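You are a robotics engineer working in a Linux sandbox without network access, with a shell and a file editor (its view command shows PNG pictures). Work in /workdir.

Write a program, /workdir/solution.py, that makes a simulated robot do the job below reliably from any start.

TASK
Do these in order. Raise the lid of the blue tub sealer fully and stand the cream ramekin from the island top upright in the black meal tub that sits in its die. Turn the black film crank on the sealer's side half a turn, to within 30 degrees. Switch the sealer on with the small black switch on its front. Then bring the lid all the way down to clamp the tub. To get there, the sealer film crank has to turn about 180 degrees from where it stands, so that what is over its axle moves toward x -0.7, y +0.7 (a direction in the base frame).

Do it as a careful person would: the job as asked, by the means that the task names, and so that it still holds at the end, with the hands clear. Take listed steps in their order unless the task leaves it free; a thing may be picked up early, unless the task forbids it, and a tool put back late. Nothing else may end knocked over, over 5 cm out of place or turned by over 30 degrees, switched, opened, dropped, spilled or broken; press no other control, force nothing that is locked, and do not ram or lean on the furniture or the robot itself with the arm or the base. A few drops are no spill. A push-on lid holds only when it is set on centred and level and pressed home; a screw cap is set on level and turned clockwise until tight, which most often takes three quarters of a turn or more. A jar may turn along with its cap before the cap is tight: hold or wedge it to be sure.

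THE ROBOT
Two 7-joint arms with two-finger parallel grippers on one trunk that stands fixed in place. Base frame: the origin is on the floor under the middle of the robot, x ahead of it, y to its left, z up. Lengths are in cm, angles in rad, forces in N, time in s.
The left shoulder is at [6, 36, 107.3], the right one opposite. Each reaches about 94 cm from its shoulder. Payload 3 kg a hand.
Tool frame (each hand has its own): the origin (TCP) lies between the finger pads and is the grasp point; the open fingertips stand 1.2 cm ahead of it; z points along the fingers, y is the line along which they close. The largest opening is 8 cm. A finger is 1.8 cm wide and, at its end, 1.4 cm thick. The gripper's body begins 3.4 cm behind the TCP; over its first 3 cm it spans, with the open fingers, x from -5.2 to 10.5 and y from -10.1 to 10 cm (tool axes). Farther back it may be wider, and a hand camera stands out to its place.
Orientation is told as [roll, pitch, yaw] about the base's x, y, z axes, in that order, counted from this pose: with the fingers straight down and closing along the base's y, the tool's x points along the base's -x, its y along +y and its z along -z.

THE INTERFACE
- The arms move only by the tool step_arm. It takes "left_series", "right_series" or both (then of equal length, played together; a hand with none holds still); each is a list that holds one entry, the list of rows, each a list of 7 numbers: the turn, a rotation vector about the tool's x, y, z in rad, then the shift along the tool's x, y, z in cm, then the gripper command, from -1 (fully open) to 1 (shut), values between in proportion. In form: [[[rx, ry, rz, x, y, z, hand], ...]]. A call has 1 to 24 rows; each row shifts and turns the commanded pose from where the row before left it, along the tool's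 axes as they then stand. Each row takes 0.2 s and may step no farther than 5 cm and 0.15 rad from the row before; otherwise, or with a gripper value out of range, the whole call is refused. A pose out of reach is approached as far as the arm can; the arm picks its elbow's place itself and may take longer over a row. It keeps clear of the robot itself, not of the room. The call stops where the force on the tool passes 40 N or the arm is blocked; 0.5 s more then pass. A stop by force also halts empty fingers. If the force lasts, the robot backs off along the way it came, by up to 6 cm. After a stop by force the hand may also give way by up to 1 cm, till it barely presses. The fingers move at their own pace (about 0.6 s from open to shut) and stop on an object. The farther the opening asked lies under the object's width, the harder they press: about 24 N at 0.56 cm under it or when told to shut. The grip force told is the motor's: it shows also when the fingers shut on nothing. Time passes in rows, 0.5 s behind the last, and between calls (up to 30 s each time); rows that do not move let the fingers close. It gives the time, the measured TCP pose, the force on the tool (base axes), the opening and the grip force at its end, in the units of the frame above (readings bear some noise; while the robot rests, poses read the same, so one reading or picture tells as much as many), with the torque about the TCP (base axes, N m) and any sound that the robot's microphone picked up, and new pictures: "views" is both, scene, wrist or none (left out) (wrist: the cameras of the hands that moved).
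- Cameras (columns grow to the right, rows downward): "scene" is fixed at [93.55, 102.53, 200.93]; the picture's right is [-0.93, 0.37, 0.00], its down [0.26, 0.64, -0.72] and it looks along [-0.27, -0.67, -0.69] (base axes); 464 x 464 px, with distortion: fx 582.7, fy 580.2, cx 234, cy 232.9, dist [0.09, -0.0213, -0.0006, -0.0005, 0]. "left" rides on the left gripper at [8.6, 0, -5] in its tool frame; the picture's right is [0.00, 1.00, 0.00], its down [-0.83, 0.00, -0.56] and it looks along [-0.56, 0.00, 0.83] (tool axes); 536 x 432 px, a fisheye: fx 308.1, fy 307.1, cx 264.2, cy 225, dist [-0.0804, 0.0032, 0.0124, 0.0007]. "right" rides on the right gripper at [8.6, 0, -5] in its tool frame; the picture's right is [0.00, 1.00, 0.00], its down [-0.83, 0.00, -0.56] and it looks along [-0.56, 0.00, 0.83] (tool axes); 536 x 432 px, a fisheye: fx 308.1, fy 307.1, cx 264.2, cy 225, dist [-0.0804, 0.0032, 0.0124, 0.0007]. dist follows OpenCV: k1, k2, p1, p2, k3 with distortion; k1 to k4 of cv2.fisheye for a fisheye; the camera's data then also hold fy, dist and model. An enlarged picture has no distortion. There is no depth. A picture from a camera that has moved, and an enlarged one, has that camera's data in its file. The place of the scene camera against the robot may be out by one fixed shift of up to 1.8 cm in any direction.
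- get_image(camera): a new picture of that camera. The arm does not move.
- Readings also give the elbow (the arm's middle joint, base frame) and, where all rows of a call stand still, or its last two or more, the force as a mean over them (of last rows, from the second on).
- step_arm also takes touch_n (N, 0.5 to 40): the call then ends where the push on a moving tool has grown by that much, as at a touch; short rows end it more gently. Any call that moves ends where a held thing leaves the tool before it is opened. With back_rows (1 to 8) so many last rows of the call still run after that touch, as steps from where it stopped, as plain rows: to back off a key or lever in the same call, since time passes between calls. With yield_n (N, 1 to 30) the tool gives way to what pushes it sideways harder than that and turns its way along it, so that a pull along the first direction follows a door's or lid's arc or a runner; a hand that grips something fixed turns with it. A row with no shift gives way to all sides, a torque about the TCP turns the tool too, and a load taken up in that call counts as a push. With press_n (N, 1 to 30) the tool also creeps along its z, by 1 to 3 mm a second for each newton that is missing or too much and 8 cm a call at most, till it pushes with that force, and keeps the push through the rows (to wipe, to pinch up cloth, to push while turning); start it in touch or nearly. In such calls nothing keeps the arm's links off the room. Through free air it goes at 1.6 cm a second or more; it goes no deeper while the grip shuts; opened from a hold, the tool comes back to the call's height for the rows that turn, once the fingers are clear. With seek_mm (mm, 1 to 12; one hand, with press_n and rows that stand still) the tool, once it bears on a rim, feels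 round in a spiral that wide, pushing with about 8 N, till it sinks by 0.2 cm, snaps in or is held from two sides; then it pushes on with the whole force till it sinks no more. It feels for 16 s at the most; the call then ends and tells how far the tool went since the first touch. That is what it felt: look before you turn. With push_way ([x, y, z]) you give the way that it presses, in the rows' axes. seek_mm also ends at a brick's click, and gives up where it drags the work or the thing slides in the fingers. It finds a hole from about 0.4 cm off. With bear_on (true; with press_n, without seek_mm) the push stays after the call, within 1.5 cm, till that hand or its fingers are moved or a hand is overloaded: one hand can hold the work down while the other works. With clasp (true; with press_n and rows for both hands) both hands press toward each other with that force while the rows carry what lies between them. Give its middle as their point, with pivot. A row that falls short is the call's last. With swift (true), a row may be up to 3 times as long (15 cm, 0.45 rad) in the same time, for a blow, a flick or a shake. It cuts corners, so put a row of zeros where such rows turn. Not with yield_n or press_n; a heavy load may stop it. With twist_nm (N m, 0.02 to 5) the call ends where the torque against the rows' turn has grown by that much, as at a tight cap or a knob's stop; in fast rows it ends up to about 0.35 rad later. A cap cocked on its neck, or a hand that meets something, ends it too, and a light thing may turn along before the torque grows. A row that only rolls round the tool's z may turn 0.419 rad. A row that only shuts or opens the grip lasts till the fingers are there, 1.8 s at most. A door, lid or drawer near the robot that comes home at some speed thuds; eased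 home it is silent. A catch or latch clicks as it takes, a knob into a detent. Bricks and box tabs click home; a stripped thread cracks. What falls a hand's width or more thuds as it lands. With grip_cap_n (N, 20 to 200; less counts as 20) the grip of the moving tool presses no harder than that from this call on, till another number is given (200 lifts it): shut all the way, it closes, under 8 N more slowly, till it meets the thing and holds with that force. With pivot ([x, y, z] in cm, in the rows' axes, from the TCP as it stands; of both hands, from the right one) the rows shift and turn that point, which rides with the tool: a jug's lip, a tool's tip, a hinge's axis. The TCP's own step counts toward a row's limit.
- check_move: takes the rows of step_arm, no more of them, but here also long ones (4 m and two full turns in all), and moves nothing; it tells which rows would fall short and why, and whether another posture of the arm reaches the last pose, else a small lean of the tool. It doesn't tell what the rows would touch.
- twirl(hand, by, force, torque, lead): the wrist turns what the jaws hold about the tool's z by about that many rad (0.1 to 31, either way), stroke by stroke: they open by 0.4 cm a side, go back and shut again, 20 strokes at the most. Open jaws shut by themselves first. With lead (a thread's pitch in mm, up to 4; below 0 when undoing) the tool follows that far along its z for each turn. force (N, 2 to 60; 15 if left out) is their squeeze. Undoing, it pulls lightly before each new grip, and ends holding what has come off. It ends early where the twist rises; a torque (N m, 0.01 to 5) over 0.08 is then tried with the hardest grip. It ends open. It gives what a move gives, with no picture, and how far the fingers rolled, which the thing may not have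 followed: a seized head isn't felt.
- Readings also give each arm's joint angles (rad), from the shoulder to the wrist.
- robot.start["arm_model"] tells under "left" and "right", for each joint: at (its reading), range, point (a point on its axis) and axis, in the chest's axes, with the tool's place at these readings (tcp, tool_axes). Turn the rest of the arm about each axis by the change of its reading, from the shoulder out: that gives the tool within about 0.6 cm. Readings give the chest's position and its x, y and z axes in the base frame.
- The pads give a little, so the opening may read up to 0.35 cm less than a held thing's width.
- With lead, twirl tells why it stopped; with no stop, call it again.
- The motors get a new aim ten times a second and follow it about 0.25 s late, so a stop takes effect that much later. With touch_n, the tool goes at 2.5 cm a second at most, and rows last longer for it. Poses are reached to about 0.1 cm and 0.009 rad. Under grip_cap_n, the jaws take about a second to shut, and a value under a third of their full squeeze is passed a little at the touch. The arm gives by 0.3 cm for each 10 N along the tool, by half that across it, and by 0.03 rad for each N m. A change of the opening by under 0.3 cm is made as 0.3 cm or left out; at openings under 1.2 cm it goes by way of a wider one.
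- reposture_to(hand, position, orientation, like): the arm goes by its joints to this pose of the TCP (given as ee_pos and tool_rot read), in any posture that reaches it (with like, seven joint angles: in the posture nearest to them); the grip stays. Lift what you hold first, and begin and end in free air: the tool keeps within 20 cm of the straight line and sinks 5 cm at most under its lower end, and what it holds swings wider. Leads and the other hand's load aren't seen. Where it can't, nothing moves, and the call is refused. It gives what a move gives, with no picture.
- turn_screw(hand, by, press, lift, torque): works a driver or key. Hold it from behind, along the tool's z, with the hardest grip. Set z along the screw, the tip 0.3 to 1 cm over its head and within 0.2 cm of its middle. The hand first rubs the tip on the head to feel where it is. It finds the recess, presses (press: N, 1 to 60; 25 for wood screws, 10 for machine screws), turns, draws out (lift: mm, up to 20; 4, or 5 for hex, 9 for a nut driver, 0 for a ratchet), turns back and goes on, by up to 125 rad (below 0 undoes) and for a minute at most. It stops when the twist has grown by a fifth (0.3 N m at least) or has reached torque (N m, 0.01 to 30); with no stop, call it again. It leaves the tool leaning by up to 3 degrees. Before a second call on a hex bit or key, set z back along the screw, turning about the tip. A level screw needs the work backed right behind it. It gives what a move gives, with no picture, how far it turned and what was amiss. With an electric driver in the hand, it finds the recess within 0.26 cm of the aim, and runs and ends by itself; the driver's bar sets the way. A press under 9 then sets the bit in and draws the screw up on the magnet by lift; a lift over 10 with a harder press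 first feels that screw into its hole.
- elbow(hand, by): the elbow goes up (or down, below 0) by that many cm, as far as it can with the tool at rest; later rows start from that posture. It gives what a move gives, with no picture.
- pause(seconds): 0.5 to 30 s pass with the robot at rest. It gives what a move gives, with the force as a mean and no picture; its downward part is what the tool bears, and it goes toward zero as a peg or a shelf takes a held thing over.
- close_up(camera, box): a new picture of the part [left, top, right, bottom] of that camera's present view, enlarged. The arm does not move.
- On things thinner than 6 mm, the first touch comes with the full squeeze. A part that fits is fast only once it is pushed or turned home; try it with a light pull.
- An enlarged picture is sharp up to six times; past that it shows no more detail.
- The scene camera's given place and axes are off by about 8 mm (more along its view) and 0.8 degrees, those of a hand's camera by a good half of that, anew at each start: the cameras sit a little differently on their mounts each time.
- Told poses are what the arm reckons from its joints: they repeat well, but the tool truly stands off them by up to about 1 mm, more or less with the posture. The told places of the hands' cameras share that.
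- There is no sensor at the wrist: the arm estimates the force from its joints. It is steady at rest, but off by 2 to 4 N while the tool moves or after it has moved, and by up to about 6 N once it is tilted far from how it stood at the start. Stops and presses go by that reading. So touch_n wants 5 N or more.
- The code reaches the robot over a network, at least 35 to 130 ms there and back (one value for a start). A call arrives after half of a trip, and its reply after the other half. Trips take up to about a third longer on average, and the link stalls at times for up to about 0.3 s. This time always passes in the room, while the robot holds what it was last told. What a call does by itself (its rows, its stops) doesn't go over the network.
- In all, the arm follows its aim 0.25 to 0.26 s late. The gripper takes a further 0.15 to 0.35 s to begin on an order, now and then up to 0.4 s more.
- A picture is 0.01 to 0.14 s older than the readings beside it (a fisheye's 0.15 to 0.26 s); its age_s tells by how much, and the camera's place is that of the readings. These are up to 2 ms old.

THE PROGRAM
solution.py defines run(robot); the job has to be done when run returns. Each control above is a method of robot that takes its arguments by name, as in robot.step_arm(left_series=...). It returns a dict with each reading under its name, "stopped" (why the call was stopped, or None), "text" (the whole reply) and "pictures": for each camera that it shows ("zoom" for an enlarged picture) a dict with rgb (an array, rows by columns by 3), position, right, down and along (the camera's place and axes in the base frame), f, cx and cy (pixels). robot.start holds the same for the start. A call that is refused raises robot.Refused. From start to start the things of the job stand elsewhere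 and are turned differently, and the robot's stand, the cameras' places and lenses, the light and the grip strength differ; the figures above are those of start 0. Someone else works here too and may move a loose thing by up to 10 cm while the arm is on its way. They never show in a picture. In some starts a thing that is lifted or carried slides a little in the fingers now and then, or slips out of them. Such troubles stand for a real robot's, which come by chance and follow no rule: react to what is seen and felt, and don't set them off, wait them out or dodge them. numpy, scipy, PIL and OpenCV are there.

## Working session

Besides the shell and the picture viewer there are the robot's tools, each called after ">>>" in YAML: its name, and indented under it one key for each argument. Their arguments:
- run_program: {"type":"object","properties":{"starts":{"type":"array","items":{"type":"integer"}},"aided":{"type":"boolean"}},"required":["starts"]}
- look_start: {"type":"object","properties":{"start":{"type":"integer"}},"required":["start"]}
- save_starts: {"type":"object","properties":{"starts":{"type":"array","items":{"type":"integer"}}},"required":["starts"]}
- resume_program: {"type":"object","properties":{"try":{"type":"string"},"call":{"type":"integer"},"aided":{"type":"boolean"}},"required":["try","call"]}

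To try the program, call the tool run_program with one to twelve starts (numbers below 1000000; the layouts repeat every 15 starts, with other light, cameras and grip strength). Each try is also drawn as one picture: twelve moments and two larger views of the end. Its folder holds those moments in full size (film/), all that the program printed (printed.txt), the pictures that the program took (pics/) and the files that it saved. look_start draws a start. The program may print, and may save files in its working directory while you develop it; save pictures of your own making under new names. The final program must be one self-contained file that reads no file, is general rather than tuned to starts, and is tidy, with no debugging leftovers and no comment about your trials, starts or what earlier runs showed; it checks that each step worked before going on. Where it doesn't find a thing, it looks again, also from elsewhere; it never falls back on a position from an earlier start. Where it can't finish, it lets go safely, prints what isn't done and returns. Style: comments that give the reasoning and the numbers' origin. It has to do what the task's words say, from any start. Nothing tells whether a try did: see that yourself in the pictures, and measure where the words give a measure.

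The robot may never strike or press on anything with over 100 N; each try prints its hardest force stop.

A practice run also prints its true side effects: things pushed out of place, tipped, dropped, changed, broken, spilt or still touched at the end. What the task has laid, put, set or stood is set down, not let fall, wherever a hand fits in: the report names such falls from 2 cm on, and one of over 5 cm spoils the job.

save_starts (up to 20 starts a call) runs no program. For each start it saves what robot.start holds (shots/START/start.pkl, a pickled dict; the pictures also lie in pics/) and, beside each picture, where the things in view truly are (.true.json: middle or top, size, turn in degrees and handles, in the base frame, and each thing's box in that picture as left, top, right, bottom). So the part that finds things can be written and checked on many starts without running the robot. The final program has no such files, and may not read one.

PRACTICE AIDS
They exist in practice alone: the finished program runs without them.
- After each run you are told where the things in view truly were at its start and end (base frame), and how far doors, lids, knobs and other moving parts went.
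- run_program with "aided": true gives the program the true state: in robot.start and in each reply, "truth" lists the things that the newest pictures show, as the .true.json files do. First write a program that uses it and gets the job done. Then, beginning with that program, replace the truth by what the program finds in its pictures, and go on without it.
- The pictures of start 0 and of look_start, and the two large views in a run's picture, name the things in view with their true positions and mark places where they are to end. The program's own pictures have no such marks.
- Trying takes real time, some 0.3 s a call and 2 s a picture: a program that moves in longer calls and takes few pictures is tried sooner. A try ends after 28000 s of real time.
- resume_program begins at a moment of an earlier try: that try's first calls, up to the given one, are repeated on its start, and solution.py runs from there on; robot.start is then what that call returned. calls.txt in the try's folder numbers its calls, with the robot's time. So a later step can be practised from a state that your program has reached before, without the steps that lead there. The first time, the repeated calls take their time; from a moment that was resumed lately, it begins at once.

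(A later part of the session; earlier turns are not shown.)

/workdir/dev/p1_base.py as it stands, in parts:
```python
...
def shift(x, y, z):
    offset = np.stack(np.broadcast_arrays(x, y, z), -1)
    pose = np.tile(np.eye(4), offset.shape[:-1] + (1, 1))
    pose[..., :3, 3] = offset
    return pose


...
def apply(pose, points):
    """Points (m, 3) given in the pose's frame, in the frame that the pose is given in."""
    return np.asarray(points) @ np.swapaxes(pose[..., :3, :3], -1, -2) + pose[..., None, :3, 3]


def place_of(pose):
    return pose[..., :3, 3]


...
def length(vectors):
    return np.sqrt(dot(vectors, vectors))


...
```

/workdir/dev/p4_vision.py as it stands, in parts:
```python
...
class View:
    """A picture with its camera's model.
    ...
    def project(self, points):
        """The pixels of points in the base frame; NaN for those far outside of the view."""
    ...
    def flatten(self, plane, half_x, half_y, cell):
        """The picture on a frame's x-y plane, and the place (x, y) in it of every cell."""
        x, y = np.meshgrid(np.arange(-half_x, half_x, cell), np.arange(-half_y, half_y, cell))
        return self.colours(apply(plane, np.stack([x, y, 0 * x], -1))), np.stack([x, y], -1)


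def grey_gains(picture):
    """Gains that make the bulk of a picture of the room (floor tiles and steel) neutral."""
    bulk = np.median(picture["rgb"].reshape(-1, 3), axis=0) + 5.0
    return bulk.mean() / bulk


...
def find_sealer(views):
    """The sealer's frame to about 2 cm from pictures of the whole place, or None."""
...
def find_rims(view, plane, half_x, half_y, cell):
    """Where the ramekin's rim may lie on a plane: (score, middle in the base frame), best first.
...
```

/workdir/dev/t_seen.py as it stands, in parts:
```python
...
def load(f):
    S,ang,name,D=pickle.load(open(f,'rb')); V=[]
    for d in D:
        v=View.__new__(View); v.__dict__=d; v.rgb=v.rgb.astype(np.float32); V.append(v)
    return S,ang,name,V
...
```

>>> run_program:
  starts: [218,219,220,221,222,223,224]
  aided: false

```text
start 218: the program ran to its end; ended at 234 s after 162 calls; force stops 0; side effects: none; picture: runs/027_start218/film.png
truly, at the start (base frame, cm): sealer lid middle [71.0, 22.4, 101.6], turned to 3.0 degrees (shut 0.0, open 85.0); ramekin middle [65.6, 48.8, 90.0], turned -163.0 degrees; sealer film crank middle [70.1, 6.3, 97.2], turned to -0.0 degrees (shut 0.0, open 360.0); tub sealer power switch middle [81.0, 36.5, 90.9], turned to -0.0 degrees (shut 0.0, open 50.0)
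truly, at the end (base frame, cm): sealer lid middle [71.0, 22.4, 101.1], turned to 0.1 degrees (shut 0.0, open 85.0); sealer film crank middle [70.1, 6.3, 96.8], turned to 181.0 degrees (shut 0.0, open 360.0); tub sealer power switch middle [81.0, 36.5, 92.3], turned to 49.9 degrees (shut 0.0, open 50.0)
truly, parts that move: sealer lid turns from 0 (shut) to 85 (open) degrees: 3 at the start, -0 to 85 on the way, 0.1 at the end; sealer film crank turns from 0 (shut) to 360 (open) degrees: -0 at the start, -0.5 to 181 on the way, 181 at the end; tub sealer power switch turns from 0 (shut) to 50 (open) degrees: -0 at the start, -0 to 49.9 on the way, 49.9 at the end; spray bottle trigger turns from 0 (shut) to 20 (open) degrees: -0 at the start, -0 to -0 on the way, -0 at the end; printer roll cover turns from 0 (shut) to 95 (open) degrees: -0 at the start, -0 to -0 on the way, -0 at the end; label printer print button slides from 0 (shut) to 5 (open) mm: -0 at the start, -0 to -0 on the way, -0 at the end; label printer power switch turns from 0 (shut) to 50 (open) degrees: -0 at the start, -0 to -0 on the way, -0 at the end; fork drawer slides from 0 (shut) to 384 (open) mm: 0 at the start, 0 to 0 on the way, 0 at the end
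Done: ramekin in the tub, crank turned, sealer on, lid clamped.

start 219: the program ran to its end; ended at 264 s after 177 calls; force stops 0; side effects: none; picture: runs/027_start219/film.png
truly, at the start (base frame, cm): sealer lid middle [76.8, 23.6, 101.6], turned to 3.0 degrees (shut 0.0, open 85.0); ramekin middle [30.3, 48.9, 90.0], turned -45.0 degrees; sealer film crank middle [87.5, 11.6, 97.2], turned to -0.0 degrees (shut 0.0, open 360.0); tub sealer power switch middle [73.9, 40.6, 90.9], turned to -0.0 degrees (shut 0.0, open 50.0)
truly, at the end (base frame, cm): sealer lid middle [76.8, 23.6, 101.1], turned to 0.1 degrees (shut 0.0, open 85.0); sealer film crank middle [87.5, 11.6, 96.8], turned to 178.6 degrees (shut 0.0, open 360.0); tub sealer power switch middle [73.9, 40.6, 92.3], turned to 49.8 degrees (shut 0.0, open 50.0)
truly, parts that move: sealer lid turns from 0 (shut) to 85 (open) degrees: 3 at the start, 0 to 85 on the way, 0.1 at the end; sealer film crank turns from 0 (shut) to 360 (open) degrees: -0 at the start, -2.3 to 178.9 on the way, 178.6 at the end; tub sealer power switch turns from 0 (shut) to 50 (open) degrees: -0 at the start, -0 to 49.8 on the way, 49.8 at the end; label printer print button slides from 0 (shut) to 5 (open) mm: -0 at the start, -0 to -0 on the way, -0 at the end; spray bottle trigger turns from 0 (shut) to 20 (open) degrees: -0 at the start, -0 to -0 on the way, -0 at the end; printer roll cover turns from 0 (shut) to 95 (open) degrees: -0 at the start, -0 to -0 on the way, -0 at the end; label printer power switch turns from 0 (shut) to 50 (open) degrees: -0 at the start, -0 to -0 on the way, -0 at the end; thermometer switch slides from 0 (shut) to 12 (open) mm: 0 at the start, 0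 to 0 on the way, 0 at the end
Done: ramekin in the tub, crank turned, sealer on, lid clamped.

start 220: the program ran to its end; ended at 266 s after 181 calls; force stops 1, the hardest at 40 N; side effects: none; picture: runs/027_start220/film.png
truly, at the start (base frame, cm): sealer lid middle [66.2, 34.2, 101.6], turned to 3.0 degrees (shut 0.0, open 85.0); ramekin middle [41.6, 52.8, 90.0], turned -138.0 degrees; sealer film crank middle [76.9, 22.2, 97.2], turned to -0.0 degrees (shut 0.0, open 360.0); tub sealer power switch middle [63.3, 51.2, 90.9], turned to -0.0 degrees (shut 0.0, open 50.0)
truly, at the end (base frame, cm): sealer lid middle [66.2, 34.2, 101.1], turned to 0.1 degrees (shut 0.0, open 85.0); sealer film crank middle [76.9, 22.2, 96.8], turned to 181.8 degrees (shut 0.0, open 360.0); tub sealer power switch middle [63.3, 51.2, 92.3], turned to 49.9 degrees (shut 0.0, open 50.0)
truly, parts that move: sealer lid turns from 0 (shut) to 85 (open) degrees: 3 at the start, 0.1 to 85 on the way, 0.1 at the end; sealer film crank turns from 0 (shut) to 360 (open) degrees: -0 at the start, -0 to 181.8 on the way, 181.8 at the end; tub sealer power switch turns from 0 (shut) to 50 (open) degrees: -0 at the start, -0 to 49.9 on the way, 49.9 at the end; label printer print button slides from 0 (shut) to 5 (open) mm: -0 at the start, -0 to -0 on the way, -0 at the end; printer roll cover turns from 0 (shut) to 95 (open) degrees: -0 at the start, -0 to -0 on the way, -0 at the end; spray bottle trigger turns from 0 (shut) to 20 (open) degrees: -0 at the start, -0 to -0 on the way, -0 at the end; label printer power switch turns from 0 (shut) to 50 (open) degrees: -0 at the start, -0 to -0 on the way, -0 at the end; thermometer switch slides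 from 0 (shut) to 12 (open) mm: 0 at the start, 0 to 0 on the way, 0 at the end
Done: ramekin in the tub, crank turned, sealer on, lid clamped.

start 221: the program ran to its end; ended at 257 s after 173 calls; force stops 0; side effects: none; picture: runs/027_start221/film.png
truly, at the start (base frame, cm): sealer lid middle [71.0, 2.4, 101.6], turned to 3.0 degrees (shut 0.0, open 85.0); ramekin middle [64.3, 34.4, 90.0], turned -12.0 degrees; sealer film crank middle [70.1, -13.7, 97.2], turned to -0.0 degrees (shut 0.0, open 360.0); tub sealer power switch middle [81.0, 16.5, 90.9], turned to -0.0 degrees (shut 0.0, open 50.0)
truly, at the end (base frame, cm): sealer lid middle [71.0, 2.4, 101.1], turned to 0.1 degrees (shut 0.0, open 85.0); sealer film crank middle [70.1, -13.7, 96.8], turned to 181.4 degrees (shut 0.0, open 360.0); tub sealer power switch middle [81.0, 16.5, 92.3], turned to 49.9 degrees (shut 0.0, open 50.0)
truly, parts that move: sealer lid turns from 0 (shut) to 85 (open) degrees: 3 at the start, -0 to 85 on the way, 0.1 at the end; sealer film crank turns from 0 (shut) to 360 (open) degrees: -0 at the start, -0 to 181.4 on the way, 181.4 at the end; tub sealer power switch turns from 0 (shut) to 50 (open) degrees: -0 at the start, -0 to 49.9 on the way, 49.9 at the end; printer roll cover turns from 0 (shut) to 95 (open) degrees: -0 at the start, -0 to -0 on the way, -0 at the end; spray bottle trigger turns from 0 (shut) to 20 (open) degrees: -0 at the start, -0 to -0 on the way, -0 at the end; label printer print button slides from 0 (shut) to 5 (open) mm: -0 at the start, -0 to -0 on the way, -0 at the end; label printer power switch turns from 0 (shut) to 50 (open) degrees: -0 at the start, -0 to -0 on the way, -0 at the end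; thermometer switch slides from 0 (shut) to 12 (open) mm: 0 at the start, 0 to 0 on the way, 0 at the end
Done: ramekin in the tub, crank turned, sealer on, lid clamped.

start 222: the program ran to its end; ended at 276 s after 184 calls; force stops 0; side effects: none; picture: runs/027_start222/film.png
truly, at the start (base frame, cm): sealer lid middle [71.0, -22.6, 101.6], turned to 3.0 degrees (shut 0.0, open 85.0); ramekin middle [76.2, 9.0, 90.0], turned 96.0 degrees; sealer film crank middle [70.1, -38.7, 97.2], turned to -0.0 degrees (shut 0.0, open 360.0); tub sealer power switch middle [81.0, -8.5, 90.9], turned to -0.0 degrees (shut 0.0, open 50.0)
truly, at the end (base frame, cm): sealer lid middle [71.0, -22.6, 101.1], turned to 0.1 degrees (shut 0.0, open 85.0); ramekin middle [71.3, -21.7, 96.9], turned 49.0 degrees; meal tub middle [71.0, -22.0, 96.7], turned 0.0 degrees; sealer film crank middle [70.1, -38.7, 96.8], turned to 181.4 degrees (shut 0.0, open 360.0); tub sealer power switch middle [81.0, -8.5, 92.3], turned to 49.9 degrees (shut 0.0, open 50.0)
truly, parts that move: sealer lid turns from 0 (shut) to 85 (open) degrees: 3 at the start, -0 to 85 on the way, 0.1 at the end; sealer film crank turns from 0 (shut) to 360 (open) degrees: -0 at the start, -2.4 to 181.4 on the way, 181.4 at the end; tub sealer power switch turns from 0 (shut) to 50 (open) degrees: -0 at the start, -0 to 49.9 on the way, 49.9 at the end; printer roll cover turns from 0 (shut) to 95 (open) degrees: -0 at the start, -0 to -0 on the way, -0 at the end; spray bottle trigger turns from 0 (shut) to 20 (open) degrees: -0 at the start, -0 to -0 on the way, -0 at the end; thermometer switch slides from 0 (shut) to 12 (open) mm: 0 at the start, 0 to 0 on the way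, 0 at the end; label printer print button slides from 0 (shut) to 5 (open) mm: -0 at the start, -0 to -0 on the way, -0 at the end; label printer power switch turns from 0 (shut) to 50 (open) degrees: -0 at the start, -0 to -0 on the way, -0 at the end
Done: ramekin in the tub, crank turned, sealer on, lid clamped.

start 223: the program ran to its end; ended at 259 s after 169 calls; force stops 0; side effects: none; picture: runs/027_start223/film.png
truly, at the start (base frame, cm): sealer lid middle [47.4, -16.0, 101.6], turned to 3.0 degrees (shut 0.0, open 85.0); ramekin middle [74.0, -0.5, 90.0], turned 61.0 degrees; sealer film crank middle [31.3, -15.1, 97.2], turned to -0.0 degrees (shut 0.0, open 360.0); tub sealer power switch middle [61.5, -26.0, 90.9], turned to -0.0 degrees (shut 0.0, open 50.0)
truly, at the end (base frame, cm): sealer lid middle [47.4, -16.0, 101.1], turned to 0.1 degrees (shut 0.0, open 85.0); ramekin middle [48.6, -15.7, 96.9], turned 13.0 degrees; meal tub middle [48.0, -16.0, 96.7], turned -90.0 degrees; sealer film crank middle [31.3, -15.1, 96.8], turned to 179.2 degrees (shut 0.0, open 360.0); tub sealer power switch middle [61.5, -26.0, 92.3], turned to 49.8 degrees (shut 0.0, open 50.0); label printer plug middle [29.2, -45.0, 107.5], turned 90.0 degrees
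truly, parts that move: sealer lid turns from 0 (shut) to 85 (open) degrees: 3 at the start, -0 to 85 on the way, 0.1 at the end; sealer film crank turns from 0 (shut) to 360 (open) degrees: -0 at the start, -0.1 to 179.3 on the way, 179.2 at the end; tub sealer power switch turns from 0 (shut) to 50 (open) degrees: -0 at the start, -0 to 49.8 on the way, 49.8 at the end; label printer print button slides from 0 (shut) to 5 (open) mm: -0 at the start, -0 to -0 on the way, -0 at the end; printer roll cover turns from 0 (shut) to 95 (open) degrees: -0 at the start, -0 to -0 on the way, -0 at the end; spray bottle trigger turns from 0 (shut) to 20 (open) degrees: -0 at the start, -0 to -0 on the way, -0 at the end; label printer power switch turns from 0 (shut) to 50 (open) degrees: -0 at the start, -0 to -0 on the way, -0 at the end; fork drawer slides from 0 (shut) to 384 (open) mm: 0 at the start, 0 to 0 on the way, 0 at the end
Done: ramekin in the tub, crank turned, sealer on, lid clamped.

start 224: the program ran to its end; ended at 293 s after 193 calls; force stops 0; side effects: none; picture: runs/027_start224/film.png
truly, at the start (base frame, cm): sealer lid middle [83.9, 16.6, 101.6], turned to 3.0 degrees (shut 0.0, open 85.0); ramekin middle [65.5, 27.0, 90.0], turned -67.0 degrees; sealer film crank middle [94.6, 4.5, 97.2], turned to -0.0 degrees (shut 0.0, open 360.0); tub sealer power switch middle [81.0, 33.6, 90.9], turned to -0.0 degrees (shut 0.0, open 50.0)
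truly, at the end (base frame, cm): sealer lid middle [83.9, 16.6, 101.1], turned to 0.1 degrees (shut 0.0, open 85.0); sealer film crank middle [94.6, 4.5, 96.8], turned to 178.9 degrees (shut 0.0, open 360.0); tub sealer power switch middle [81.0, 33.6, 92.3], turned to 49.9 degrees (shut 0.0, open 50.0)
truly, parts that move: sealer lid turns from 0 (shut) to 85 (open) degrees: 3 at the start, -0 to 85 on the way, 0.1 at the end; sealer film crank turns from 0 (shut) to 360 (open) degrees: -0 at the start, -0 to 179.1 on the way, 178.9 at the end; tub sealer power switch turns from 0 (shut) to 50 (open) degrees: -0 at the start, -0 to 49.9 on the way, 49.9 at the end; label printer print button slides from 0 (shut) to 5 (open) mm: -0 at the start, -0 to -0 on the way, -0 at the end; printer roll cover turns from 0 (shut) to 95 (open) degrees: -0 at the start, -0 to -0 on the way, -0 at the end; spray bottle trigger turns from 0 (shut) to 20 (open) degrees: -0 at the start, -0 to -0 on the way, -0 at the end; label printer power switch turns from 0 (shut) to 50 (open) degrees: -0 at the start, -0 to -0 on the way, -0 at the end; fork drawer slides from 0 (shut) to 384 (open) mm: 0 at the start, 0 to 0 on the way, 0 at the end
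Done: ramekin in the tub, crank turned, sealer on, lid clamped.
```

```bash
cd /workdir && cat > dev/t_tub.py <<'EOF'
import sys, glob, json, re, numpy as np, cv2
from PIL import Image, ImageDraw
dirs=sorted(sum([glob.glob(p) for p in sys.argv[1:]],[]), key=lambda d:int(d.split('start')[-1]))
tiles=[]
for d in dirs:
    f=sorted(glob.glob(d+'/pics/*_scene.png'))[-2]
    im=np.array(Image.open(f).convert('RGB')).astype(np.float32)
    b=((im[...,2]-im[...,0])/(im.sum(-1)+30)>0.09).astype(np.uint8)
    b=cv2.dilate(cv2.morphologyEx(b,cv2.MORPH_OPEN,np.ones((3,3))),np.ones((25,25)))
    n,l,s,c=cv2.connectedComponentsWithStats(b)
    k=1+np.argmax(s[1:,4]); x,y=s[k,0]+s[k,2]/2,s[k,1]+s[k,3]/2
    t=Image.open(f).convert('RGB').crop((x-115,y-115,x+115,y+115)).resize((300,300),Image.LANCZOS)
    t=Image.fromarray((255*(np.array(t)/255.)**0.7).astype(np.uint8))
    ImageDraw.Draw(t).text((4,4),d.split('_')[-1],fill=(255,255,0))
    tiles.append(t)
n=5
M=Image.new('RGB',(300*n,300*((len(tiles)+n-1)//n)))
for i,t in enumerate(tiles): M.paste(t,(i%n*300,i//n*300))
M.save('pics/m.png')
EOF
python dev/t_tub.py 'runs/026_*' 'runs/027_*'; cat dev/dbg.py; cat dev/t_sum.py; md5sum solution.py; cp solution.py dev/final_v1.py
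```

```text
import pickle, re, time
_log=open('log.txt','w'); _P=[None]; _PL=[None]; _n=[0]; _t0=time.process_time()
def note(*a): print(re.sub(r'np.float\d+|array','',' '.join(map(str,a))),file=_log,flush=True)
def _ram(r):
    if _P[0].sealer is None: return ''
    return [(np.round(apply(np.linalg.inv(_P[0].sealer),[t['centre']])[0],1),t['tilt']) for t in r.get('truth',[]) if t['name']=='ramekin']
_call=Body.call
def call(self,control,**k):
    _n[0]+=1; n=_n[0]
    try: r=_call(self,control,**k)
    except self.robot.Refused as e: note(n,'REFUSED',control,e); raise
    if control in('step_arm','reposture_to'):
        h=k.get('hand') or ('left' if 'left_series' in k else 'right')
        ex=[l for l in r['text'].split('\n') if not l.startswith(('stops so','left_','right_','chest','t:','left joints','right joints'))]
        S=_P[0].sealer if _P[0].sealer is not None else np.eye(4)
        p=_PL[0]; dj=''
        if p is not None and p.hand==h and control=='step_arm':
            T=self.tool(h); i=np.argmin(length(place_of(p.path)-place_of(T))+10*length(turn_between(T,p.path))); q=self.joints(h)
            g=arm_gap(h,q,_P[0].solids(),whole_arm_balls(OTHER[h],self.joints(OTHER[h])))
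            dj=f'i{i} dq {np.abs(q-p.joints[i]).max():.2f} gap {g:.1f} m {joint_margin(q):.2f}'
        if control=='step_arm' or ex: note(n,control[:4],h[0],'t',r['t'],'at',np.round(place_of(np.linalg.inv(S)@self.tool(h)),2),'F',np.round(S[:3,:3].T@self.force(h),1),'w',self.width(h),dj,[e[:130] for e in ex] or '')
    elif control=='check_move':
        if 'short' in r['text']: note(n,'SHORT',r['text'][:200])
    elif 'truth' in r: note(n,'pic',k.get('camera'),_ram(r),{t['name'][-5:]:t['now'] for t in r['truth'] if 'sealer' in t['name']})
    else: note(n,'pic',k.get('camera'))
    return r
Body.call=call
_init=Pilot.__init__
def init(self,b): _P[0]=self; _init(self,b)
Pilot.__init__=init
_begin=Pilot.begin
def begin(self,plans,opening):
    _PL[0]=None; p=_begin(self,plans,opening); _PL[0]=p; note('BEGIN',p.hand,'score',round(p.score,2),'best',round(plans[0].score,2),'choice',p.choice,'len',len(p.path),{k:round(v,1) for k,v in self.angles.items()}); return p
Pilot.begin=begin
_fit=fit_sealer
def fit_sealer(*a):
    r=_fit(*a); note('fit',np.round(r[2],2)); return r
_rims=find_rims
def find_rims(view,plane,hx,hy,cell):
    r=_rims(view,plane,hx,hy,cell); note('rims',hx,[(round(float(s),2),np.round(apply(np.linalg.inv(_P[0].sealer),[m])[0],1)) for s,m in r[:2]]); return r
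_angle_in=angles_in
def angles_in(views,pilot,part):
    r=_angle_in(views,pilot,part); note('SEEN',part.name,r and (r[0],min(r),max(r)),'felt',round(pilot.angles[part.name],1),len(views))
    D=[{**v.__dict__,'rgb':v.rgb.clip(0,255).astype(np.uint8)} for v in views]
    pickle.dump((pilot.sealer,dict(pilot.angles),part.name,D),open(f'seen{_n[0]:03d}.pkl','wb')); return r
_persist=persist
def persist(step,pilot):
    note('STEP',step.__name__,'cpu',round(time.process_time()-_t0))
    def logged(p):
        try: step(p)
        except Failure as e: note('MISS' if isinstance(e,Miss) else 'FAIL',e); raise
    _persist(logged,pilot)
    if step is locate_sealer:
        pickle.dump((pilot.sealer,pilot.corrections,pilot.gains),open('sealer.pkl','wb'))
        for t in pilot.body.robot.start.get('truth',[]):
            if t['name']=='sealer lid':
                u=np.array(t['axis'],float); u/=np.linalg.norm(u); v=np.cross([0,0,1],u); o=np.array(t['pivot'])+9.2*v; o[2]-=13.5
                D=np.linalg.inv(make_pose(o,np.c_[u,v,[0,0,1]]))@pilot.sealer; note('sealer error',np.round(np.r_[D[:3,3],np.degrees(np.arctan2(D[1,0],D[0,0]))],2))
import sys,re,glob,numpy as np
for d in sys.argv[1:]:
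    L=open(d+'/log.txt').read().split('STEP '); out=[]
    for sec in L[2:]:
        name=sec.split()[0]
        F=[np.linalg.norm(np.array(m.split(),float)) for m in re.findall(r'F \[([^\]]*)\]',sec)]
        if name!='clear_hands': out.append(f'{name[:6]} {max(F,default=0):.0f}'+'!'*sec.count('passed its limit')+'B'*sec.count('blocked')+'L'*sec.count('left the tool')+'M'*sec.count('MISS'))
    t=open(d+'/log.txt').read(); e=re.findall(r'sealer error (.*)',t)
    print(d.split('/')[-1],'|'.join(out),*e,'mingap',min(map(float,re.findall(r'gap (-?[\d.]+)',t)),default=0),'dq',max(map(float,re.findall(r'dq (-?[\d.]+)',t)),default=0),'cpu',re.findall(r'cpu (\d+)',t)[-1])
79094fe38e05bb34531627254b402469  solution.pyTraceback (most recent call last):
  File "/workdir/dev/t_tub.py", line 11, in <module>
    k=1+np.argmax(s[1:,4]); x,y=s[k,0]+s[k,2]/2,s[k,1]+s[k,3]/2
        ~~~~~~~~~^^^^^^^^^
    return _wrapfunc(a, 'argmax', axis=axis, out=out, **kwds)
    return bound(*args, **kwds)
ValueError: attempt to get argmax of an empty sequence
```

View /workdir/pics/m.png

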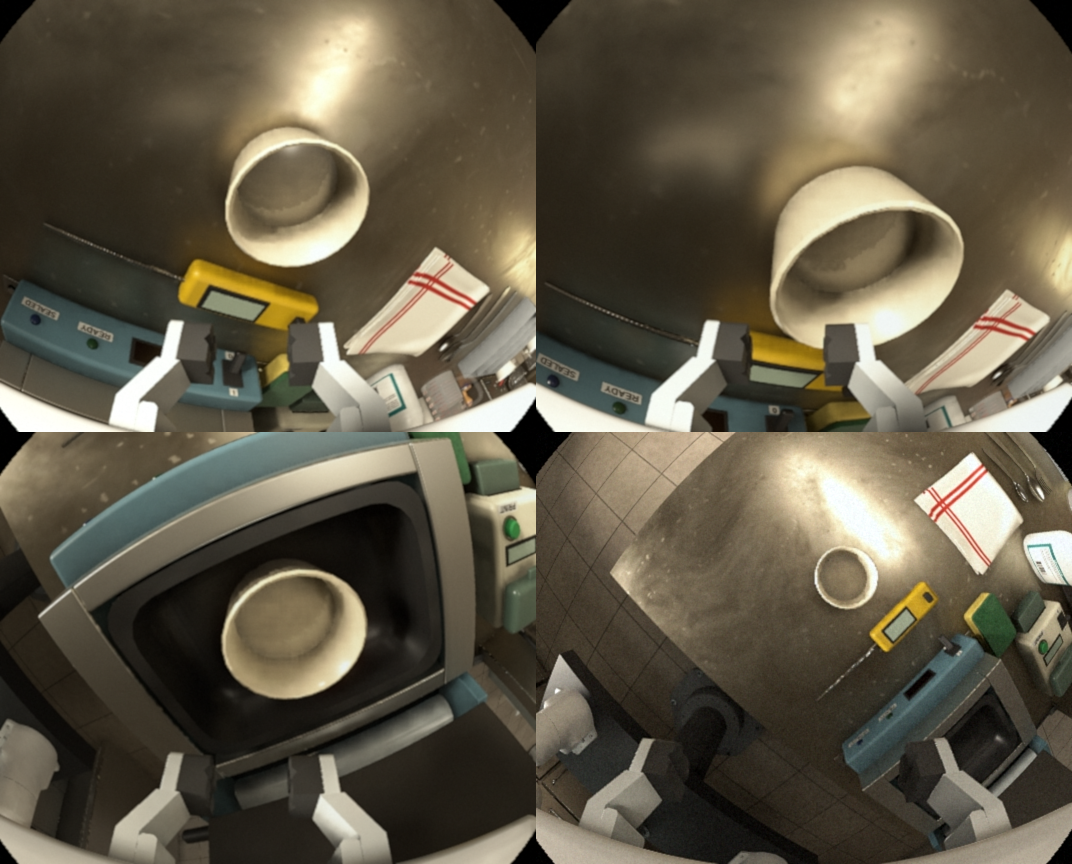

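```bash
cd /workdir && cat > dev/t_tub.py <<'EOF'
import sys, glob, json, numpy as np
from PIL import Image, ImageDraw
sys.path.insert(0,'/workdir/dev')
import final_v1 as S
dirs=sorted(sum([glob.glob(p) for p in sys.argv[1:]],[]), key=lambda d:int(d.split('start')[-1]))
def pic(f):
    p=json.load(open(f[:-4]+'.json')); p['rgb']=np.array(Image.open(f).convert('RGB')); return p
tiles=[]
for d in dirs:
    views=[]
    for c in S.CAMERAS:
        p=pic(f'{d}/pics/000_{c}.png'); views.append(S.View(c,p,np.eye(4),S.grey_gains(p)))
    sealer=S.find_sealer(views)
    f=sorted(glob.glob(d+'/pics/*_scene.png'))[-2]
    x,y=views[0].project(S.apply(sealer,[S.TUB_FLOOR]))[0] if sealer is not None else (232,300)
    t=Image.open(f).convert('RGB').crop((x-100,y-100,x+100,y+100)).resize((300,300),Image.LANCZOS)
    t=Image.fromarray((255*(np.array(t)/255.)**0.7).astype(np.uint8))
    ImageDraw.Draw(t).text((4,4),d.split('_')[-1],fill=(255,255,0))
    tiles.append(t)
n=5
M=Image.new('RGB',(300*n,300*((len(tiles)+n-1)//n)))
for i,t in enumerate(tiles): M.paste(t,(i%n*300,i//n*300))
M.save('pics/tubs.png'); print(len(tiles))
EOF
python dev/t_tub.py 'runs/026_*' 'runs/027_*'
```

```text
15
```

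View /workdir/pics/tubs.png

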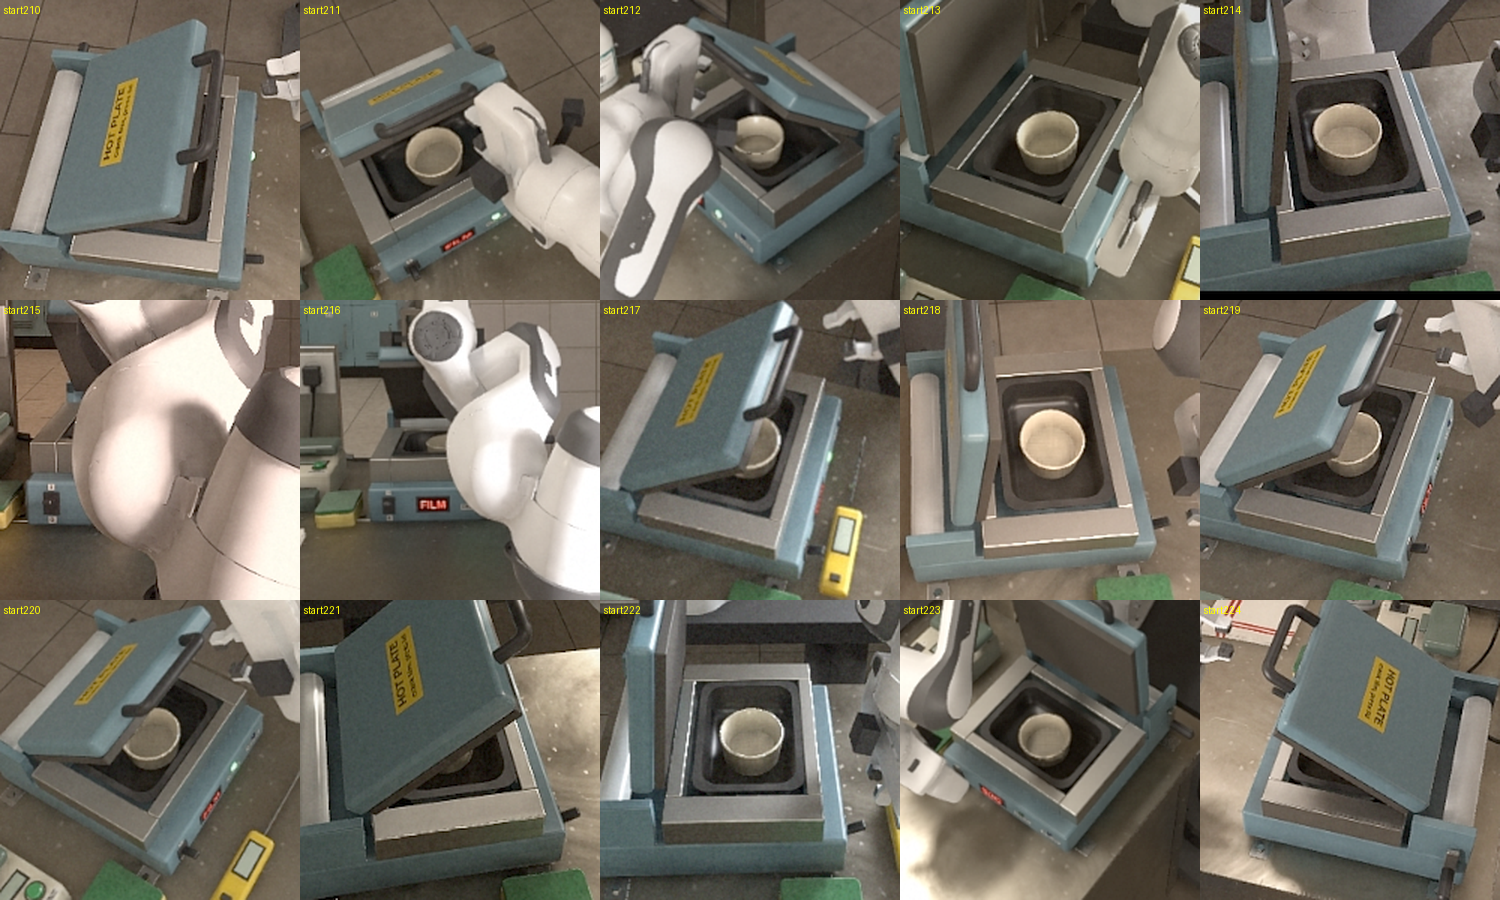

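```bash
cd /workdir && cat > dev/t_tub2.py <<'EOF'
import sys, glob, json, numpy as np
from PIL import Image, ImageDraw
sys.path.insert(0,'/workdir/dev')
import final_v1 as S
dirs=sorted(sum([glob.glob(p) for p in sys.argv[1:]],[]), key=lambda d:int(d.split('start')[-1]))
def pic(f):
    p=json.load(open(f[:-4]+'.json')); p['rgb']=np.array(Image.open(f).convert('RGB')); return p
tiles=[]
for d in dirs:
    views=[];G={}
    for c in S.CAMERAS:
        p=pic(f'{d}/pics/000_{c}.png'); G[c]=S.grey_gains(p); views.append(S.View(c,p,np.eye(4),G[c]))
    sealer=S.find_sealer(views)
    best=(-1,None); disp=[]
    for f in sorted(glob.glob(d+'/pics/*.png')):
        c=f.split('_')[-1][:-4]; v=S.View(c,pic(f),np.eye(4),G[c])
        if c!='scene':
            cam=S.apply(np.linalg.inv(sealer),[S.place_of(v.pose)])[0]
            if np.hypot(cam[0],cam[1]-3)<22 and 15<cam[2]<35:
                r=S.find_rims(v,sealer@S.shift(*S.TUB_FLOOR)@S.shift(0,0,4),5,4,0.1)
                if r and r[0][0]>best[0]: best=(r[0][0],f)
        rgb,_=v.flatten(sealer@S.DISPLAY,5,2.5,0.0667)
        red=np.nansum((rgb[...,0]-rgb[...,1:].max(-1))>40)
        disp.append((red/ S.length(S.place_of(v.pose)-S.place_of(sealer@S.DISPLAY)) if red>300 else 0,f,np.nan_to_num(rgb)))
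    t=Image.new('RGB',(300,317))
    if best[1]: t.paste(Image.open(best[1]).convert('RGB').resize((300,242),Image.LANCZOS),(0,0))
    lit=[x for x in disp if x[0]>0]
    if lit:
        for i,x in enumerate((lit[0],lit[-1])):
            t.paste(Image.fromarray(x[2][::-1].clip(0,255).astype(np.uint8)).rotate(180).resize((150,75)),(150*i,242))
    ImageDraw.Draw(t).text((4,4),d.split('_')[-1],fill=(255,255,0))
    tiles.append(t)
n=5
M=Image.new('RGB',(300*n,317*((len(tiles)+n-1)//n)))
for i,t in enumerate(tiles): M.paste(t,(i%n*300,i//n*317))
M.save('pics/tubs2.png'); print(len(tiles))
EOF
python dev/t_tub2.py 'runs/026_*' 'runs/027_*' 2>&1 | tail -3
```

```text
15
```

View /workdir/pics/tubs2.png

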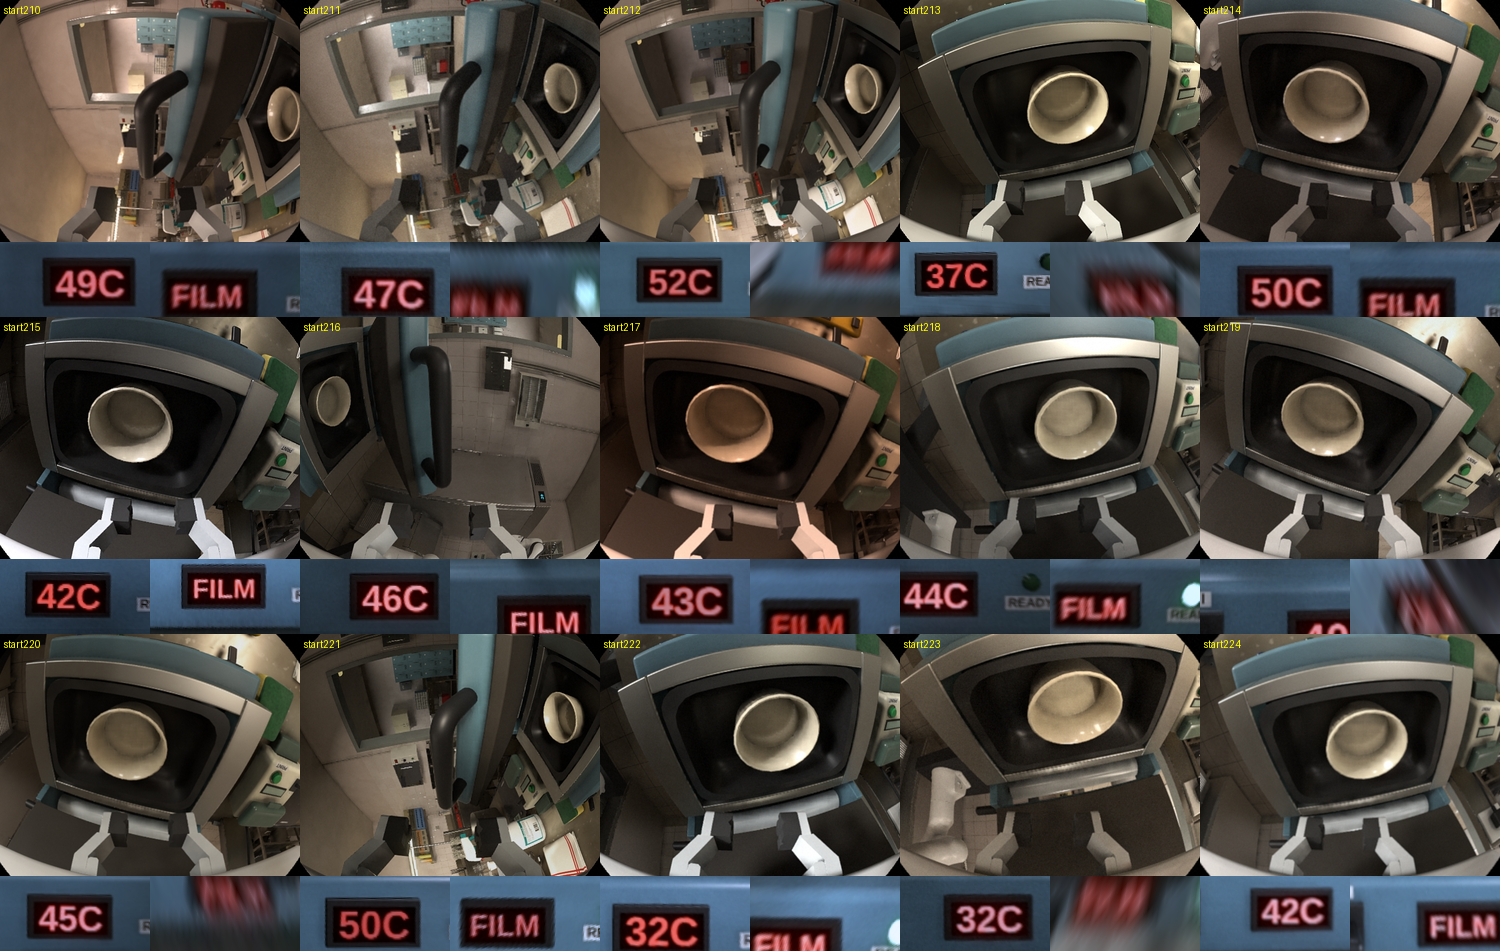

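```bash
cd /workdir && tail -22 runs/026_start210/calls.txt | tr '\n' ';'; echo; tail -22 runs/027_start220/calls.txt | tr '\n' ';'; cat > solution.py <<'EOF'
def run(robot):
    print(robot.start.get("stopped"))
    print("\n".join(l for l in robot.start.get("text", "").splitlines() if "joint" not in l and "chest" not in l and "elbow" not in l))
EOF
```

```text
156 235.9 s step_arm;157 238.2 s step_arm;158 241.1 s step_arm;159 241.9 s step_arm;160 242.7 s step_arm;161 243.5 s step_arm;162 244.2 s step_arm;163 245.1 s step_arm;164 245.8 s step_arm;165 246.6 s step_arm;166 247.4 s step_arm;167 248.2 s step_arm;168 249.0 s step_arm;169 250.2 s step_arm;170 251.0 s step_arm;171 252.2 s step_arm;172 253.5 s step_arm;173 253.6 s get_image;174 253.7 s get_image;175 256.1 s reposture_to;176 257.9 s reposture_to;177 259.6 s reposture_to;
160 240.4 s check_move;161 242.4 s step_arm;162 245.9 s step_arm;163 247.9 s step_arm;164 250.9 s step_arm;165 251.6 s step_arm;166 252.4 s step_arm;167 253.2 s step_arm;168 254.0 s step_arm;169 254.8 s step_arm;170 255.5 s step_arm;171 256.3 s step_arm;172 257.1 s step_arm;173 257.8 s step_arm;174 258.8 s step_arm;175 259.6 s step_arm;176 260.5 s step_arm;177 261.9 s step_arm;178 262.0 s get_image;179 262.0 s get_image;180 264.5 s reposture_to;181 266.2 s reposture_to;
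```

>>> resume_program:
  try: "runs/026_start210"
  call: 169

```text
start 210: the program ran to its end; ended at 250 s after 0 calls; force stops 1, the hardest at 40 N; side effects: sealer lid is still touched; picture: runs/028_start210/film.png
truly, at the start (base frame, cm): sealer lid middle [83.9, 23.7, 101.6], turned to 3.0 degrees (shut 0.0, open 85.0); ramekin middle [67.9, 31.6, 90.0], turned 170.0 degrees; sealer film crank middle [94.6, 11.6, 97.2], turned to -0.0 degrees (shut 0.0, open 360.0); tub sealer power switch middle [81.0, 40.7, 90.9], turned to -0.0 degrees (shut 0.0, open 50.0)
truly, at the end (base frame, cm): sealer lid middle [83.9, 23.6, 101.0], turned to 0.1 degrees (shut 0.0, open 85.0); ramekin middle [83.2, 24.2, 96.9], turned -159.0 degrees; sealer film crank middle [94.6, 11.6, 96.8], turned to 180.9 degrees (shut 0.0, open 360.0); tub sealer power switch middle [81.0, 40.7, 92.3], turned to 49.8 degrees (shut 0.0, open 50.0); probe thermometer middle [66.0, 44.0, 89.1], turned -135.0 degrees; thermometer switch middle [73.4, 51.4, 90.7], slid to 0.0 (shut 0.0, open 1.2); sponge middle [90.9, 43.6, 89.8]; fork drawer middle [90.4, 23.1, 71.0], slid to 0.0 (shut 0.0, open 38.4); label printer middle [105.9, 41.2, 91.0], turned -135.0 degrees; tea towel middle [89.1, 63.7, 88.3], its own corners [[76.8, 63.0, 88.1], [77.3, 62.5, 88.3], [77.6, 63.0, 88.5], [77.6, 63.4, 88.7]], 26% lying open; printer roll cover middle [109.9, 37.2, 95.3], turned to -0.0 degrees (shut 0.0, open 95.0); spray bottle middle [105.0, 57.0, 101.5], turned 135.0 degrees; spray bottle trigger middle [107.6, 54.4, 110.5], turned to -0.0 degrees (shut 0.0, open 20.0); label printer cord middle [115.4, 32.4, 94.2]; label printer plug middle [117.2, 31.3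, 107.5], turned -135.0 degrees
truly, parts that move: sealer lid turns from 0 (shut) to 85 (open) degrees: 3 at the start, 0.1 to 85 on the way, 0.1 at the end; sealer film crank turns from 0 (shut) to 360 (open) degrees: -0 at the start, -0 to 180.9 on the way, 180.9 at the end; tub sealer power switch turns from 0 (shut) to 50 (open) degrees: -0 at the start, -0 to 49.8 on the way, 49.8 at the end; printer roll cover turns from 0 (shut) to 95 (open) degrees: -0 at the start, -0 to -0 on the way, -0 at the end; thermometer switch slides from 0 (shut) to 12 (open) mm: 0 at the start, 0 to 0 on the way, 0 at the end; spray bottle trigger turns from 0 (shut) to 20 (open) degrees: -0 at the start, -0 to -0 on the way, -0 at the end; fork drawer slides from 0 (shut) to 384 (open) mm: 0 at the start, 0 to 0 on the way, 0 at the end
stopped in row 1 (left hand): the force on the tool passed its limit at 40 N (the readings are from after the stop); the commanded pose is now the measured one
t: 250.2
left_ee_pos: [72.18, 32.39, 101.71]
left_tool_rot: [-1.288, 0.001, 0.791]
left_ft_force: [1.3, -3.1, 1.0]
left_ft_torque: [0.03, -0.11, -0.01]
left_grip_width: 1.56
left_grip_force: 34.0
right_ee_pos: [20.09, -53.8, 145.84]
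right_tool_rot: [0.002, 0.0, -0.899]
right_ft_force: [-0.3, -0.6, -1.0]
right_ft_torque: [0.06, 0.01, -0.06]
right_grip_width: 3.6
right_grip_force: 0.0
heard: click
stops so far: 1, the hardest at 40 N
stopped in row 1 (left hand): the force on the tool passed its limit at 40 N (the readings are from after the stop); the commanded pose is now the measured one
```

>>> resume_program:
  try: "runs/027_start220"
  call: 174

```text
start 220: the program ran to its end; ended at 259 s after 0 calls; force stops 1, the hardest at 40 N; side effects: sealer lid is still touched; picture: runs/029_start220/film.png
truly, at the start (base frame, cm): sealer lid middle [66.2, 34.2, 101.6], turned to 3.0 degrees (shut 0.0, open 85.0); ramekin middle [41.6, 52.8, 90.0], turned -138.0 degrees; sealer film crank middle [76.9, 22.2, 97.2], turned to -0.0 degrees (shut 0.0, open 360.0); tub sealer power switch middle [63.3, 51.2, 90.9], turned to -0.0 degrees (shut 0.0, open 50.0)
truly, at the end (base frame, cm): sealer lid middle [66.2, 34.2, 101.0], turned to 0.1 degrees (shut 0.0, open 85.0); ramekin middle [65.4, 35.1, 96.9], turned -147.0 degrees; sealer film crank middle [76.9, 22.2, 96.8], turned to 181.8 degrees (shut 0.0, open 360.0); tub sealer power switch middle [63.3, 51.2, 92.3], turned to 49.9 degrees (shut 0.0, open 50.0); probe thermometer middle [52.4, 50.5, 89.1], turned -135.0 degrees; thermometer switch middle [59.9, 57.9, 90.7], slid to 0.0 (shut 0.0, open 1.2); sponge middle [73.2, 54.1, 89.8]; label printer print button middle [83.7, 51.4, 94.5], slid to -0.0 (shut 0.0, open 0.5); label printer middle [88.2, 51.8, 91.0], turned -135.0 degrees; fork drawer middle [72.8, 33.7, 71.0], slid to 0.0 (shut 0.0, open 38.4); label printer power switch middle [88.8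, 56.9, 95.4], turned to -0.0 degrees (shut 0.0, open 50.0); tea towel middle [71.5, 74.3, 88.3], its own corners [[59.2, 73.6, 88.1], [59.6, 73.1, 88.3], [59.9, 73.6, 88.5], [60.0, 74.0, 88.7]], 26% lying open; printer roll cover middle [92.3, 47.7, 95.3], turned to -0.0 degrees (shut 0.0, open 95.0); spray bottle middle [87.3, 67.5, 101.5], turned 135.0 degrees; spray bottle trigger middle [89.9, 64.9, 110.5], turned to -0.0 degrees (shut 0.0, open 20.0); label printer cord middle [97.8, 43.0, 94.2]
truly, parts that move: sealer lid turns from 0 (shut) to 85 (open) degrees: 3 at the start, 0.1 to 85 on the way, 0.1 at the end; sealer film crank turns from 0 (shut) to 360 (open) degrees: -0 at the start, -0 to 181.8 on the way, 181.8 at the end; tub sealer power switch turns from 0 (shut) to 50 (open) degrees: -0 at the start, -0 to 49.9 on the way, 49.9 at the end; label printer print button slides from 0 (shut) to 5 (open) mm: -0 at the start, -0 to -0 on the way, -0 at the end; printer roll cover turns from 0 (shut) to 95 (open) degrees: -0 at the start, -0 to -0 on the way, -0 at the end; spray bottle trigger turns from 0 (shut) to 20 (open) degrees: -0 at the start, -0 to -0 on the way, -0 at the end; label printer power switch turns from 0 (shut) to 50 (open) degrees: -0 at the start, -0 to -0 on the way, -0 at the end; thermometer switch slides from 0 (shut) to 12 (open) mm: 0 at the start, 0 to 0 on the way, 0 at the end
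stopped in row 1 (left hand): the force on the tool passed its limit at 40 N (the readings are from after the stop); the commanded pose is now the measured one
t: 258.8
left_ee_pos: [54.59, 43.11, 101.72]
left_tool_rot: [-1.279, 0.002, 0.791]
left_ft_force: [0.9, 1.7, 1.8]
left_ft_torque: [-0.26, 0.27, -0.17]
left_grip_width: 1.58
left_grip_force: 30.6
right_ee_pos: [20.19, -53.88, 145.76]
right_tool_rot: [-0.005, 0.0, -0.901]
right_ft_force: [0.6, 0.8, 0.8]
right_ft_torque: [-0.06, 0.13, 0.03]
right_grip_width: 8.0
right_grip_force: 0.0
heard: click
stops so far: 1, the hardest at 40 N
stopped in row 1 (left hand): the force on the tool passed its limit at 40 N (the readings are from after the stop); the commanded pose is now the measured one
```

```bash
cd /workdir && cp dev/final_v1.py solution.py && md5sum solution.py runs/027_start224/solution.py runs/026_start210/solution.py
```

```text
79094fe38e05bb34531627254b402469  solution.py
79094fe38e05bb34531627254b402469  runs/027_start224/solution.py
79094fe38e05bb34531627254b402469  runs/026_start210/solution.py
```

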